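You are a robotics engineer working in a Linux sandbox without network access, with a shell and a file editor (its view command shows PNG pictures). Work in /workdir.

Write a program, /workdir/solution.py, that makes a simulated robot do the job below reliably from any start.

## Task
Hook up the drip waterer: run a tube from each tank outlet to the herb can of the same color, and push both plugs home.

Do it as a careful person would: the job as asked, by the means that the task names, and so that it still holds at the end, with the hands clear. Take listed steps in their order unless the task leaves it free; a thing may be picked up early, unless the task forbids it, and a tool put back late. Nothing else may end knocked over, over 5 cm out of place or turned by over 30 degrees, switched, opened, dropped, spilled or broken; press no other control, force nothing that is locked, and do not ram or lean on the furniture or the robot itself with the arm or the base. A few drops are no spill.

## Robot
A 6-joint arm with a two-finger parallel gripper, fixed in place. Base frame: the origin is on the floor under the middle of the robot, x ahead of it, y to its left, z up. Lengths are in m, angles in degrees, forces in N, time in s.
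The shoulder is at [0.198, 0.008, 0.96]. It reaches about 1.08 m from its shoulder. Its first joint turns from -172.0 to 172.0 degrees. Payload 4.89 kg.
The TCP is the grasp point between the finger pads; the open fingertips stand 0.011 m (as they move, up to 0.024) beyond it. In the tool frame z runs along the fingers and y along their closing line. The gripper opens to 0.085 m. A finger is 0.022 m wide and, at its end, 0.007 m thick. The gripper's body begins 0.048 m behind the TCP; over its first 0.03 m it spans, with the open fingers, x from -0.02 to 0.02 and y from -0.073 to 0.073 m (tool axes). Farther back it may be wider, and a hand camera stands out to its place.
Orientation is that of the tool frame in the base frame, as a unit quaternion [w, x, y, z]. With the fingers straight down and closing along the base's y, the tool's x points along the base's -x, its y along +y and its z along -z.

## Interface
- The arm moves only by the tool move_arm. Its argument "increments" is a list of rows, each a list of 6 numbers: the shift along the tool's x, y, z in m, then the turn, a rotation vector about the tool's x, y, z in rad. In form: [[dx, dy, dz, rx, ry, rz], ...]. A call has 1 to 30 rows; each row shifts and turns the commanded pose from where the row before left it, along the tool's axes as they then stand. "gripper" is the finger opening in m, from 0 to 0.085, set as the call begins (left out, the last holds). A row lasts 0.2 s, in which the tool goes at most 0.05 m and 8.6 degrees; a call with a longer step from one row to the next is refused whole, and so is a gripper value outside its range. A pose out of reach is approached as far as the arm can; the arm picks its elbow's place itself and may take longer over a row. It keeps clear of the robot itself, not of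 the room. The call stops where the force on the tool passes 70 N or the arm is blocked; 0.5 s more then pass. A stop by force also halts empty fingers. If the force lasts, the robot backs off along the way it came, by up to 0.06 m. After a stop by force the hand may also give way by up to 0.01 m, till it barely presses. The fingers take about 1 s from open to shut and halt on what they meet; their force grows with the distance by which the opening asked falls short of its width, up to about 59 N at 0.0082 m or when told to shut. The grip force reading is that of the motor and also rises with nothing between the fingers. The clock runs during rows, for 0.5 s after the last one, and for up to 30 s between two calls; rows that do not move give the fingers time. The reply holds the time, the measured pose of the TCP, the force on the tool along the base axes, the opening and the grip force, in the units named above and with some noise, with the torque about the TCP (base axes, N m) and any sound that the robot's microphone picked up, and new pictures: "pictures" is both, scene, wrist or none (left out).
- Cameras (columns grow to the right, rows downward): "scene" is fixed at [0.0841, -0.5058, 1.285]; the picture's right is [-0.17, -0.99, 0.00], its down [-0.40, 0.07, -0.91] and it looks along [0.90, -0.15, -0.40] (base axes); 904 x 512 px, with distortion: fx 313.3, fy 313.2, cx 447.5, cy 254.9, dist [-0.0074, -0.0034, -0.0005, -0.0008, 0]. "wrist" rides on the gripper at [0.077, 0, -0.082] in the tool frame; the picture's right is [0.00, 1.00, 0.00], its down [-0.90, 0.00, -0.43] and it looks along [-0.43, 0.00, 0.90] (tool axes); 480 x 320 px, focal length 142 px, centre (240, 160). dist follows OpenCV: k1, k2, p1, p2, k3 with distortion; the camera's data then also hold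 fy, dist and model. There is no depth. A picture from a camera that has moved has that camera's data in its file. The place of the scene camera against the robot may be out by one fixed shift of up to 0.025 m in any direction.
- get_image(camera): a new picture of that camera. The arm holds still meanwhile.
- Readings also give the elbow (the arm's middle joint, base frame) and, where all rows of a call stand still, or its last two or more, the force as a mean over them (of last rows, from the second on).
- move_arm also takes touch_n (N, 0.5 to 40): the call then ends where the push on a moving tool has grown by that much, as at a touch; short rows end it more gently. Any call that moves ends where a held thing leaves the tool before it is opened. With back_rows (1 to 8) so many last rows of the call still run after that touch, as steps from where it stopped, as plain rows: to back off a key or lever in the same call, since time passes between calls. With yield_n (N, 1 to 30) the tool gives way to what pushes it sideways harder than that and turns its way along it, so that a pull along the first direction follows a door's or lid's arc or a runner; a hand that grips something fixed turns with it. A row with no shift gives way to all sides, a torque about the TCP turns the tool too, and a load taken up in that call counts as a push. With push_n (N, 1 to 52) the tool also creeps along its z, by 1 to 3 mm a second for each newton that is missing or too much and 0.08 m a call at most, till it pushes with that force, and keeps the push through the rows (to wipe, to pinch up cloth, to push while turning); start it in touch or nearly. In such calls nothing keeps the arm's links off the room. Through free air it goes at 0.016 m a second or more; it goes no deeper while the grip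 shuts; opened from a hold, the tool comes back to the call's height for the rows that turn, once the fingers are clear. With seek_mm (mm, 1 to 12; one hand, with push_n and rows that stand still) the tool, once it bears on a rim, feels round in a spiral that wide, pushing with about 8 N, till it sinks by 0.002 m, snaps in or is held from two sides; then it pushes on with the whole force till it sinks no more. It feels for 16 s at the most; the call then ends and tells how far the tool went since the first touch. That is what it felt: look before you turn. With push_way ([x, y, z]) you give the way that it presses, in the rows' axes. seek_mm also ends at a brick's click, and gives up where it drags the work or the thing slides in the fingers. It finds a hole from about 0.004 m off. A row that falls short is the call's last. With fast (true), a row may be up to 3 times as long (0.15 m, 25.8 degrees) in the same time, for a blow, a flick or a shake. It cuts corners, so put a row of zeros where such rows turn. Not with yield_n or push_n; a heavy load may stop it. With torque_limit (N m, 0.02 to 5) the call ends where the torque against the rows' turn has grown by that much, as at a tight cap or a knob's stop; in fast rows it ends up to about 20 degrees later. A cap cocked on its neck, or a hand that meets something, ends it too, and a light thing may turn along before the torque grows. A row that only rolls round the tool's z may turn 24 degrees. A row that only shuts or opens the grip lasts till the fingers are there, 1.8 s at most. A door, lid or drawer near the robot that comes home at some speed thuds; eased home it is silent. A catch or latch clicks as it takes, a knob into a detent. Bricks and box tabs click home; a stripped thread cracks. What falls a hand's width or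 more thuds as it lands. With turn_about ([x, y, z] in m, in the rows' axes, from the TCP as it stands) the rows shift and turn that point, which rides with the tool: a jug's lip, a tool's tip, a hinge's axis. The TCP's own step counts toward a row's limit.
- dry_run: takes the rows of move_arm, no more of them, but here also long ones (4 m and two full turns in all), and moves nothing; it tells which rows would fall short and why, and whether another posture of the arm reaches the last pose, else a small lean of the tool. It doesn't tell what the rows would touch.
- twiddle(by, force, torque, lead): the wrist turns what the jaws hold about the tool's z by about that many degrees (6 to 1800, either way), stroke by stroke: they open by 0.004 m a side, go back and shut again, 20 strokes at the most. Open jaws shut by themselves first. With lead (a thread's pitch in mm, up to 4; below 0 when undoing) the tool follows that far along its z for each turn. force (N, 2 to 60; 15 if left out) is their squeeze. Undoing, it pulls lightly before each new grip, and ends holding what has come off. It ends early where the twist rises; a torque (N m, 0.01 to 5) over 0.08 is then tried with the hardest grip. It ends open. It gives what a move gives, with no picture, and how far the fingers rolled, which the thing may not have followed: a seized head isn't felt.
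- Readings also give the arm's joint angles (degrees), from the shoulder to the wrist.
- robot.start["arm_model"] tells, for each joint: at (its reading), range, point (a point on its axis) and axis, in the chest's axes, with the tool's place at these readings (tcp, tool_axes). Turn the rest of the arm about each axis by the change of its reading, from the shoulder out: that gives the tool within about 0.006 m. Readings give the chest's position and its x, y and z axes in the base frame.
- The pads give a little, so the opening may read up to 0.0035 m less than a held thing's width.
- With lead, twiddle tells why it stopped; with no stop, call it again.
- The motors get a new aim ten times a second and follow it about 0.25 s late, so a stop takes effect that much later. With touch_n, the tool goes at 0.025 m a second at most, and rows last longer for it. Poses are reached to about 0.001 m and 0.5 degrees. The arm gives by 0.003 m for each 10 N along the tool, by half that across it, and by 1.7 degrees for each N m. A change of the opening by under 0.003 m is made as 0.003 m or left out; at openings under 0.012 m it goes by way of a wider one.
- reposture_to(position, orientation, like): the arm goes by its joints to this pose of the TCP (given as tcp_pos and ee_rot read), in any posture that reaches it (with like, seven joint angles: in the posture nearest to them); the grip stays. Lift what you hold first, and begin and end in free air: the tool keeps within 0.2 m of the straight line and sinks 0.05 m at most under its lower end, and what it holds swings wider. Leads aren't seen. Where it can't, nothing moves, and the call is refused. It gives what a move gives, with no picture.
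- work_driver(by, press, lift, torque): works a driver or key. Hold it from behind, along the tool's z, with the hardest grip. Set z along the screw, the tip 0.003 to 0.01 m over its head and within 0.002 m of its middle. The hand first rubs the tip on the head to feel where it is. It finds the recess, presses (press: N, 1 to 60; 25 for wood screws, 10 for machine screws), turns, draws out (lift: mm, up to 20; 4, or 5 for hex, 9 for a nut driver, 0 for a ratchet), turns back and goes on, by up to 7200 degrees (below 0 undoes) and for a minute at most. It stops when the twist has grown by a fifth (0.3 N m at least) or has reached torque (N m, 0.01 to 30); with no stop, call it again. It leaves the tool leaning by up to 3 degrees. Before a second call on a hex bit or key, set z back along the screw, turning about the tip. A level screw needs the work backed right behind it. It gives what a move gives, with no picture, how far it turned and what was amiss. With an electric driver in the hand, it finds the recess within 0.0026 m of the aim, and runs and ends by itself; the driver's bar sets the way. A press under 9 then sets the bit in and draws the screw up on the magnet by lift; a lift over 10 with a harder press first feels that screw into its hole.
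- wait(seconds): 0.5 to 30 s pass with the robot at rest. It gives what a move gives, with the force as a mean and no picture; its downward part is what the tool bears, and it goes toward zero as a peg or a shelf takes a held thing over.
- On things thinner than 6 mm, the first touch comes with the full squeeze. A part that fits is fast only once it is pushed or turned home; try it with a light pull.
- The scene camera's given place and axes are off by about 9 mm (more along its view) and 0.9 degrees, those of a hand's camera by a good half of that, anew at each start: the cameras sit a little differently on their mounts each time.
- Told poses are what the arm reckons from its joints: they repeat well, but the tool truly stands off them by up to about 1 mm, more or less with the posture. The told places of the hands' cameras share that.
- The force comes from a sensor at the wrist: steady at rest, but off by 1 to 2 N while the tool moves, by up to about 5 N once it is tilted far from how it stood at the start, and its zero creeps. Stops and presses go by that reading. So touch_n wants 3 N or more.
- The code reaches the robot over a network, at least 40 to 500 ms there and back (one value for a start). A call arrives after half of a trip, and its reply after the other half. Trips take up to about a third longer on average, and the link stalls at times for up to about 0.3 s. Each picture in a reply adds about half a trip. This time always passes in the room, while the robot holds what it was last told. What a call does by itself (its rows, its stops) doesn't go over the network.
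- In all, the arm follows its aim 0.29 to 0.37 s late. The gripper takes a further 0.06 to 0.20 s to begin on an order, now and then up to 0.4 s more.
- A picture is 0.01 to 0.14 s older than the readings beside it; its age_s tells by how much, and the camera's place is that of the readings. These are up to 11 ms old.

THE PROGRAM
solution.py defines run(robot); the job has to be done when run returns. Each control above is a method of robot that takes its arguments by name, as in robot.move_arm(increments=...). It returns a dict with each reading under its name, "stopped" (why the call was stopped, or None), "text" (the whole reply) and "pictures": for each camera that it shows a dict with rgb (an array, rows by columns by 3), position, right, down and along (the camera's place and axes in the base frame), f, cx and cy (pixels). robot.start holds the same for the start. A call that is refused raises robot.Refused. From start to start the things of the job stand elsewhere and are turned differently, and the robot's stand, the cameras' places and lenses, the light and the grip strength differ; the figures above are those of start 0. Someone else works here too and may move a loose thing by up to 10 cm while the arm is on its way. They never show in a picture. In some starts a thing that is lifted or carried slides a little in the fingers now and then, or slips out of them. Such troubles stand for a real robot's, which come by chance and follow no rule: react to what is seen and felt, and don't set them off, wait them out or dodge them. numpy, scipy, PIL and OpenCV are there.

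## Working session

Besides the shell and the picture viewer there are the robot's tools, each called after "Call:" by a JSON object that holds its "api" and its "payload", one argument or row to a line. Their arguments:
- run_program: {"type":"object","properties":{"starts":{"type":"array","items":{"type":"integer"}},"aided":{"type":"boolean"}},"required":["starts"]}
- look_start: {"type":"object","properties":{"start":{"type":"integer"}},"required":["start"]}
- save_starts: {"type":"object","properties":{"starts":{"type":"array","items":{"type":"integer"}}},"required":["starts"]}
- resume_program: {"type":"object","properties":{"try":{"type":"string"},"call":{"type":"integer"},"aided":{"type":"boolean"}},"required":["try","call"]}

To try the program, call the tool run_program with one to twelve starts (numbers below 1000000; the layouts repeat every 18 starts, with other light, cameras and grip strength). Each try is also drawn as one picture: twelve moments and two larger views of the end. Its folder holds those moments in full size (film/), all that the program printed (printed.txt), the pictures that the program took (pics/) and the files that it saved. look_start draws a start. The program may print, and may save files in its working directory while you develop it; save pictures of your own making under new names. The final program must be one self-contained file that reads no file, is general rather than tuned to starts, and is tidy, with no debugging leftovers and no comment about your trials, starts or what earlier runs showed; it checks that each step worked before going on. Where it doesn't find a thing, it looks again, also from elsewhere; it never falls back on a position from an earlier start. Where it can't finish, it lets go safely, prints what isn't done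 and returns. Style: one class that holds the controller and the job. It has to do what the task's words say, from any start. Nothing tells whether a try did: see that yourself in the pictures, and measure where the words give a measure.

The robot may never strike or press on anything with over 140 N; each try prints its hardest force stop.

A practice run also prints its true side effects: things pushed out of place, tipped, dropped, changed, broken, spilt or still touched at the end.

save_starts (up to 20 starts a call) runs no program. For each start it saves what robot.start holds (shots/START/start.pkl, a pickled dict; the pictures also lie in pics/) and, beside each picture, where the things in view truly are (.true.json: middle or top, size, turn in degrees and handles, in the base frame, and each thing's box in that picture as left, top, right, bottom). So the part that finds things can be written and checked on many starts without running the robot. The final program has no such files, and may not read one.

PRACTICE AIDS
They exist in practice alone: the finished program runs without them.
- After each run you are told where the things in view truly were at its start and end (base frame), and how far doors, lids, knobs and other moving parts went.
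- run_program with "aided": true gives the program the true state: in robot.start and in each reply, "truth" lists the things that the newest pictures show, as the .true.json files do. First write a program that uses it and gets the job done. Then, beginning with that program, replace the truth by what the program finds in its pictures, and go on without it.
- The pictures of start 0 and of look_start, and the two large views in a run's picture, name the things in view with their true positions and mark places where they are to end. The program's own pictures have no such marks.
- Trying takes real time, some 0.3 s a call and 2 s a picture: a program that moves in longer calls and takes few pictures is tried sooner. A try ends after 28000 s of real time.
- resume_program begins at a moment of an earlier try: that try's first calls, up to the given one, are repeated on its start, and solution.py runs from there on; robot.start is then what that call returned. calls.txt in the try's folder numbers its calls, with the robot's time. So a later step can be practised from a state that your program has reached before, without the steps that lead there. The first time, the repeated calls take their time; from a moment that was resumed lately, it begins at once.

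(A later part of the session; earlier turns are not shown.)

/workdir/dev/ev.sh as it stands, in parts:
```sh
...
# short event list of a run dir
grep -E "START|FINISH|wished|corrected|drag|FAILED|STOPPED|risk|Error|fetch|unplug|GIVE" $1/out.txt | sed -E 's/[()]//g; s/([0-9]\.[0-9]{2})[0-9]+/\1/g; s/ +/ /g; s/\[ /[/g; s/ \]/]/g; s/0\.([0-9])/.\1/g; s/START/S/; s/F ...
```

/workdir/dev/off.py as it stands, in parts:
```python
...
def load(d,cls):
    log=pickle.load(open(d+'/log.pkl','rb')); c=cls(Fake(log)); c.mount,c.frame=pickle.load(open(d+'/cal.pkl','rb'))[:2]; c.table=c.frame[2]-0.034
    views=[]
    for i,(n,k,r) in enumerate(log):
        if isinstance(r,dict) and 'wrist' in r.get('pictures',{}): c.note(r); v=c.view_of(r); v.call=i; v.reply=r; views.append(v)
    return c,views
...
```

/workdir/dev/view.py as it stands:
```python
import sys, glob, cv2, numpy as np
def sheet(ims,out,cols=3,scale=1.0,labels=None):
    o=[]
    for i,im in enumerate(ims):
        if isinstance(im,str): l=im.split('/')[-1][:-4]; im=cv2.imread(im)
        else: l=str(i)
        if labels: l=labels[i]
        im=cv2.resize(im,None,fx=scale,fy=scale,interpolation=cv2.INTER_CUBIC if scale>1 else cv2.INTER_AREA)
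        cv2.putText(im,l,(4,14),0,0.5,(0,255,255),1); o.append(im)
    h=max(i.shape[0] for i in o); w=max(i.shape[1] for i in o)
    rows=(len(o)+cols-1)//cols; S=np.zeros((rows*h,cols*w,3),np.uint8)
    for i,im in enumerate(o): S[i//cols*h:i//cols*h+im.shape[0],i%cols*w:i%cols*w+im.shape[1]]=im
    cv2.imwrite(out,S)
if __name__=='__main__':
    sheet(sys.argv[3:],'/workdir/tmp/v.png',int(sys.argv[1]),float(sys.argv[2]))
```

```bash
cd /workdir; cut -c1-170 runs/020_start4/out.txt; python3 dev/view.py 3 0.9 runs/020_start4/map_*.png; ls runs/020_start4/pics | tr '\n' ' '
```

```text
[7] look 6 costs [15. 23.] doubt [0. 0.] on [((0.19), (0.19))]
[17] look 6 costs [14. 21.] doubt [0. 0.] on [((0.19), (0.19)), ((0.19), (0.19))]
[17] plugs [(([-0.178, -0.   ]), (0.0075), -162), (([-0.126, -0.075]), (0.0125), -138)]
[17] PULL [-0.178 -0.     0.007  0.314  0.     0.   ] 1.0 1
[17] pick [-0.178 -0.   ] 0.0075 [18.  0.  0.] 0.03 1.0
[21]  gap 0.0148 [ 0.46 -1.17  0.32]
[23]    at [-0.2  -0.    0.12] [ 0.2 -0.9 -0.2] [[-0.004, -0.001, 0.0], [0.079, -0.087, -0.11]]
[24]    at [-0.25 -0.    0.25] [ 0.6 -0.1 -0.3] [[-0.003, -0.002, 0.0], [0.221, -0.022, -0.235]]
[25]    at [-0.27 -0.    0.36] [ 0.5 -0.8 -0.6] [[0.0, -0.003, 0.0], [0.102, 0.017, -0.319]]
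[26]    at [-0.27 -0.    0.48] [ 0.1  -0.26 -0.15] [[0.0, -0.004, 0.0], [0.076, 0.078, -0.323]]
[27]    at [-0.13  -0.156  0.42 ] [ 0.37 -0.71 -0.11] [[0.0, -0.002, 0.0], [0.035, 0.077, -0.332]]
[28]    at [-0.13  -0.156  0.33 ] [-0.3 -0.1 -0.1] [[0.0, -0.003, 0.0], [0.011, 0.162, -0.308]]
[29]    at [-0.125 -0.076  0.24 ] [ 0.5 -0.3  0.2] [[-0.001, -0.003, 0.0], [0.095, 0.218, -0.229]]
[30]    at [-0.12   0.004  0.14 ] [ 0.3 -0.4 -0.4] [[-0.001, -0.004, 0.0]]
[31]    at [-0.11   0.064  0.03 ] [ 0.4 -0.3  0.6] [[0.0, -0.004, 0.0]]
[33] STOPPED [-0.11   0.064  0.011  1.571  0.     0.   ] [-0.1 -0.1  1.9] stopped in row 5: the force on the tool changed by as much a
[42] look 6 costs [16. 63. 23.] doubt [0.  0.3 0. ] on [((0.19), (0.19))]
[42] PULL [-0.046  0.095  0.007 -0.917  0.419  0.   ] 1.1542 0
[42] pick [-0.046  0.095] 0.0075 [-52.566  24.      0.   ] 0.03 1.1542
[43] FAILED to take the plug
[43] Traceback (most recent call last): |   File "solution.py", line 1246, in run |     experiment(job) |     ~~~~~~~~~~^^^^^ |   File "solution.py", line 1304, in experi
275_wrist.json 275_wrist.png 276_wrist.json 276_wrist.png 277_wrist.json 277_wrist.png 278_wrist.json 278_wrist.png 279_wrist.json 279_wrist.png 282_wrist.json 282_wrist.png 283_wrist.json 283_wrist.png 284_wrist.json 284_wrist.png 285_wrist.json 285_wrist.png 286_wrist.json 286_wrist.png 288_wrist.json 288_wrist.png 289_wrist.json 289_wrist.png 290_wrist.json 290_wrist.png 292_wrist.json 292_wrist.png 297_scene.json 297_scene.png 298_scene.json 298_scene.png 299_scene.json 299_scene.png 300_scene.json 300_scene.png 301_scene.json 301_scene.png 302_scene.json 302_scene.png 303_scene.json 303_scene.png 304_scene.json 304_scene.png 305_scene.json 305_scene.png 311_wrist.json 311_wrist.png 312_wrist.json 312_wrist.png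 313_wrist.json 313_wrist.png 314_wrist.json 314_wrist.png 315_wrist.json 315_wrist.png 317_wrist.json 317_wrist.png 
```

```bash
cd /workdir && python3 dev/view.py 2 1.0 runs/020_start4/map_017.png runs/020_start4/map_042.png runs/020_start4/pics/{301,303,305}_scene.png runs/020_start4/pics/317_wrist.png
```

```text
(no output)
```

View /workdir/tmp/v.png

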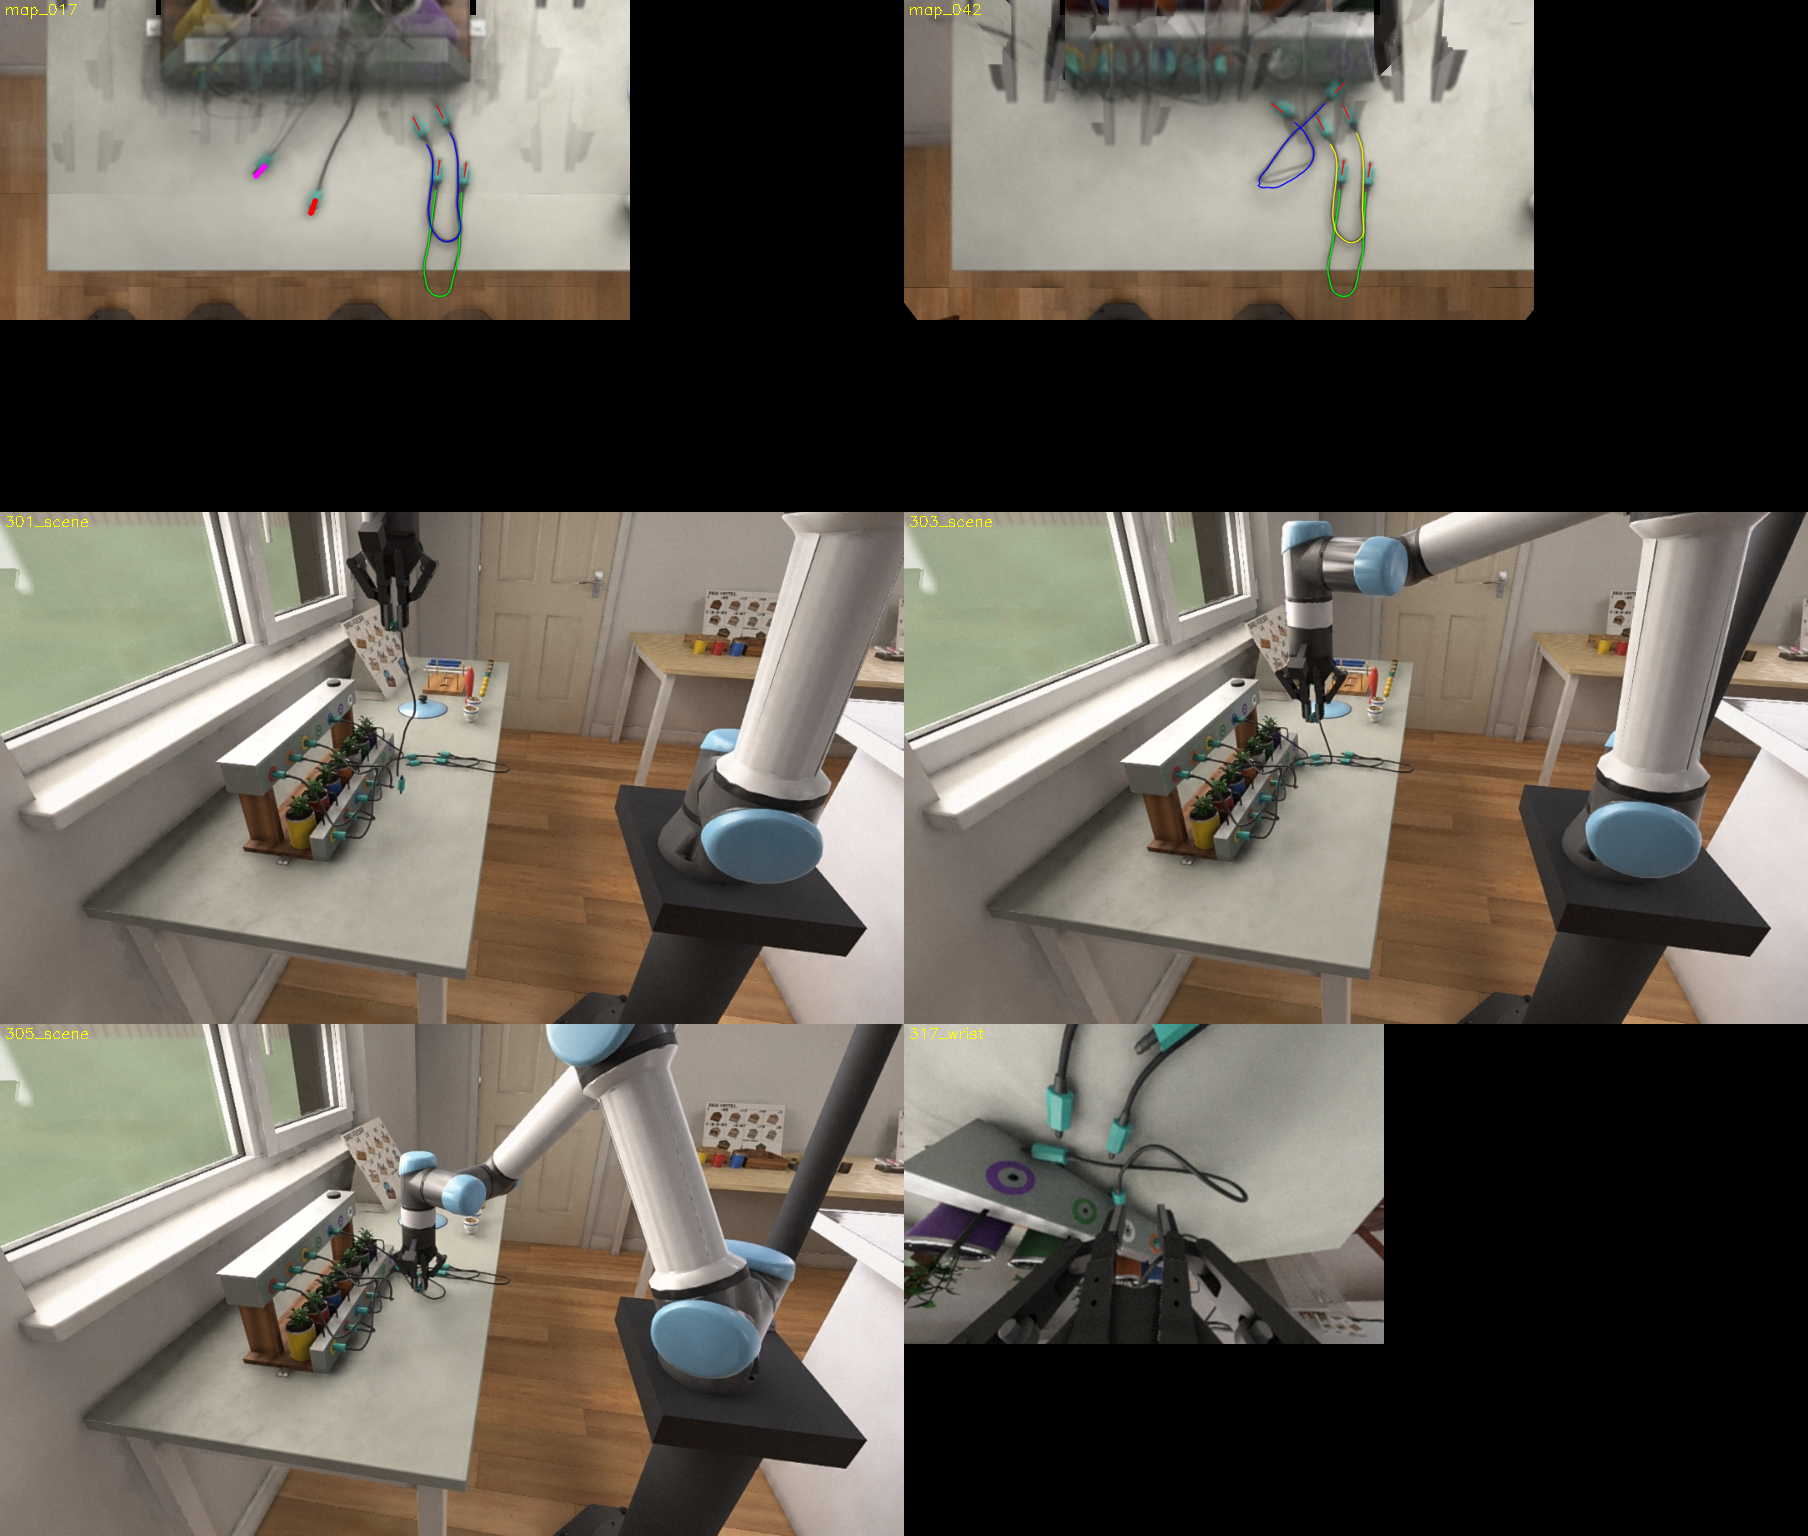

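```bash
cd /workdir
grep -E "^\[3(5|6|7|8)[0-9]\]" runs/016_start7/out.txt | cut -c1-200; python3 - <<'E'
import pickle, numpy as np
log=pickle.load(open('/workdir/runs/016_start7/log.pkl','rb'))
for n in range(369,374):
    name,kw,r=log[n]; print(n,{k:(len(v) if k=='increments' else v) for k,v in kw.items()}, r['tcp_pos'], r['force'], r['finger_gap'], str(r['stopped'])[:150])
E
ls runs/016_start7/map_3*
```

```text
[353]  gap 0.0032
[365] look 3 costs [26. 33.] doubt [0. 0.] on []
[365] FINISH 0 [-0.044 -0.141] 0.0007 under 0
[365] pick [-0.044 -0.141] 0.0075 [39.514 18.     6.   ] 0.03 1.3821
[369]  gap 0.0148 [-0.4  -1.24  3.86]
[371] STOPPED [-0.085 -0.134  0.039  0.69   0.314  0.105] [26.1 -5.  -8.5] stopped in row 5: the force on the tool passed its limit at 
[371] FAILED to plug in 9
[384] look 3 costs [30. 40.] doubt [0. 0.] on []
[384] FINISH 0 [-0.043 -0.138] 0.0014 under 0
[384]  risk inf
[384] drag [-0.043 -0.138] 40.9418 [-0.056 -0.021] 0.0 0.32
[384] hold [-0.107 -0.202  0.007  0.778  0.     0.   ] 0.094 2.7444 0.018
[388]  gap 0.0032
369 {'increments': 4, 'pictures': 'none', 'gripper': 0.0} [0.6242, -0.2081, 0.7666] [-0.1, -1.2, 3.9] 0.0148 None
370 {'increments': 4, 'pictures': 'none'} [0.6246, -0.2064, 0.7911] [-1.3, -2.4, -11.8] 0.0148 None
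371 {'increments': 23, 'pictures': 'none'} [0.5846, -0.2138, 0.798] [26.1, -5.0, -8.5] 0.0148 stopped in row 5: the force on the tool passed its limit at 94 N (the readings are from after the stop); the commanded pose is now the measured one
372 {'increments': 1, 'pictures': 'none'} [0.5861, -0.2139, 0.7981] [23.8, -3.6, -6.5] 0.0148 None
373 {'increments': 4, 'pictures': 'none'} [0.6176, -0.2049, 0.7974] [-2.0, 1.8, 0.0] 0.0148 None
runs/016_start7/map_310.png
runs/016_start7/map_326.png
runs/016_start7/map_349.png
runs/016_start7/map_365.png
runs/016_start7/map_384.png
```

```bash
cd /workdir && python3 - <<'E'
import pickle, numpy as np, cv2
log=pickle.load(open('/workdir/runs/016_start7/log.pkl','rb'))
for n in (362,363,366):
    cv2.imwrite(f'tmp/p{n}.png', cv2.resize(log[n][2]['pictures']['wrist']['rgb'][::-1,::-1,::-1],None,fx=1.3,fy=1.3))
E
python3 dev/view.py 3 1.0 runs/016_start7/map_{310,349,365}.png tmp/p36{2,3,6}.png
```

```text
(no output)
```

View /workdir/tmp/v.png

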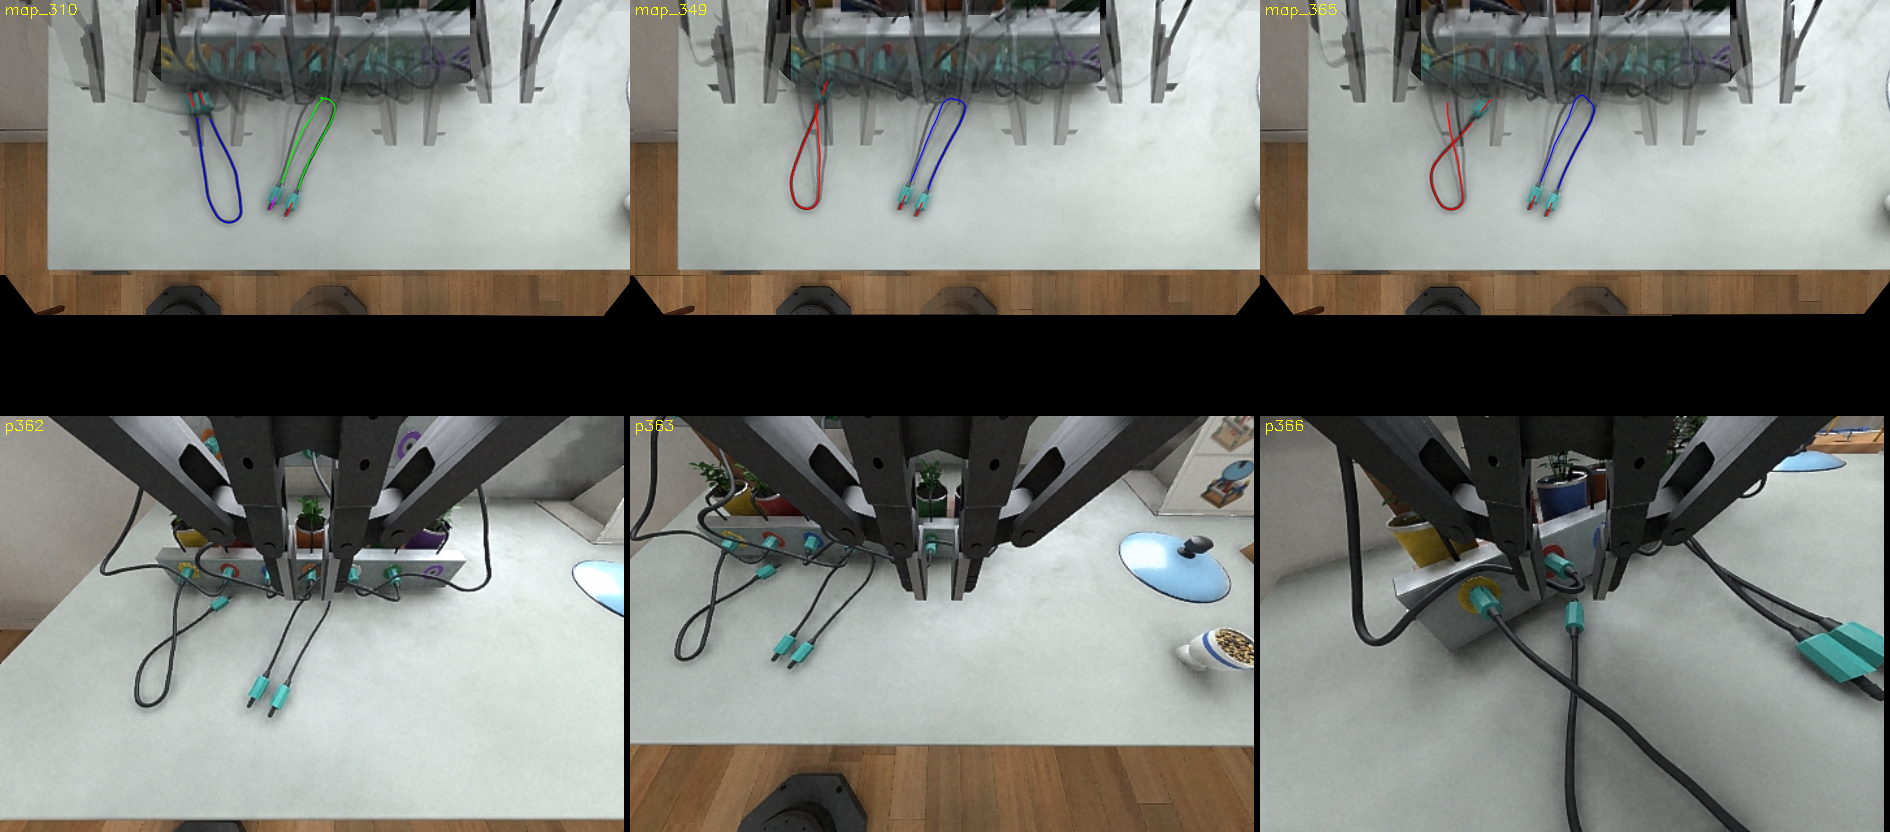

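```bash
cd /workdir
for s in 0 7 12 14 17; do grep -E "RELAY|  at" runs/019_start$s/out.txt | sed -E 's/ +/ /g; s/0\.([0-9]{2})[0-9]*/.\1/g' | cut -c1-150; done; python3 dev/view.py 3 0.7 runs/019_start14/map_{020,049}.png $(ls runs/019_start14/pics/*scene.png | head -3) runs/019_start14/film/*0[3-4]*
```

```text
[20] RELAY [-.02 .10] side 1.0 under 1 behind .15 risk .62
[25] at [-.14 .08 .26 ] [[.01, -.02, -.19], [.03, .00, -.16]]
[26] at [-.10 .11 .26 ] [[-.03, .00, -.19], [.03, .00, -.16]]
[38] RELAY [-.01 -.01] side 1.0 under 4 behind .14 risk 1.1334
[43] at [-.12 .07 .26 ] [[.00, .03, -.19], [.02, -.02, -.15]]
[44] at [-.09 .00 .26 ] [[-.02, -.01, -.19], [.03, -.00, -.15]]
[56] RELAY [-.06 .11] side -1.0 under 1 behind .15 risk .54
[61] at [-.14 .13 .26 ] [[.03, .00, -.18], [.03, -.01, -.15]]
[62] at [-.09 .11 .26 ] [[.00, -.00, -.19], [.04, -.00, -.15]]
[20] RELAY [-0.1 .00] side 1.0 under 1 behind .15 risk .08
[25] at [-.15 .03 .26 ] [[.01, -.03, -.19], [.04, -.02, -.15]]
[26] at [-.09 .01 .26 ] [[.00, .00, -.20], [.04, -.00, -.15]]
[38] RELAY [-.03 .10] side 1.0 under 3 behind .15 risk .23
[43] at [-.10 -.02 .26 ] [[-.00, -.01, -.19], [.02, .02, -.16]]
[44] at [-.10 .12 .26 ] [[-.01, -.00, -.19]]
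[56] RELAY [-.03 .17 ] side -1.0 under 2 behind .13 risk 1.2446
[61] at [-.14 .18 .26 ] []
[62] at [-.11 .13 .26 ] [[.04, .00, -.13]]
[21] RELAY [-.03 -.21] side 1.0 under 1 behind .15 risk .21
[26] at [-.14 -.23 .26 ] [[.00, -.03, -.19], [.02, .00, -.16]]
[27] at [-.10 -.21 .26 ] [[-.02, -.02, -.19], [.02, -.00, -.16]]
[40] RELAY [-.06 .06 ] side -1.0 under 2 behind .15 risk .24
[45] at [-.14 .05 .26 ] [[.02, -.01, -.16], [.01, .02, -.19]]
[46] at [-.09 .05 .26 ] [[.03, .00, -.16], [-.02, -.00, -.20]]
[59] RELAY [-.03 -.15] side -1.0 under 3 behind .16 risk .49
[64] at [-.14 -.08 .26] [[.04, -.01, -.16], [-.00, -.01, -.18]]
[65] at [-.11 -.15 .26 ] [[.04, -0.0, -.16], [-.01, .02, -.18]]
[20] RELAY [-.11 -.02 ] side -1.0 under 3 behind .12 risk 1.3053
[25] at [-.15 -.04 .26 ] [[.04, .03, -.12], [-.00, .02, -.18]]
[26] at [-.07 -.02 .26 ] [[.05, -.00, -.12], [-.06, -.02, -.19]]
[49] RELAY [-.11 .09] side 1.0 under 2 behind .15 risk .13
[54] at [-.17 .12 .26 ] []
[55] at [-.10 .09 .26 ] [[-.02, -.01, -.19], [.04, -.00, -.16]]
[78] RELAY [-.02 -.34] side -1.0 under 1 behind .15 risk .24
[83] at [-.23 -.16 .26 ] [[.03, -.02, -.16], [-.03, .00, -.19]]
[84] at [-.18 -.21 .26 ] []
[21] RELAY [-.05 .06] side 1.0 under 1 behind .15 risk .72
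[26] at [-.15 .03 .26] [[-.00, -.03, -.18]]
[27] at [-.09 .07 .26 ] []
[41] RELAY [-.04 -.00] side 1.0 under 2 behind .15 risk .43
[46] at [-.14 -.01 .26 ] [[.03, .00, -.16]]
[47] at [-.10 -.01 .26 ] [[.03, 0.0, -.16]]
[61] RELAY [-.10 .22] side 1.0 under 0 behind .15 risk .15
[66] at [-.16 .23 .26 ] []
[67] at [-.10 .22 .26 ] []
```

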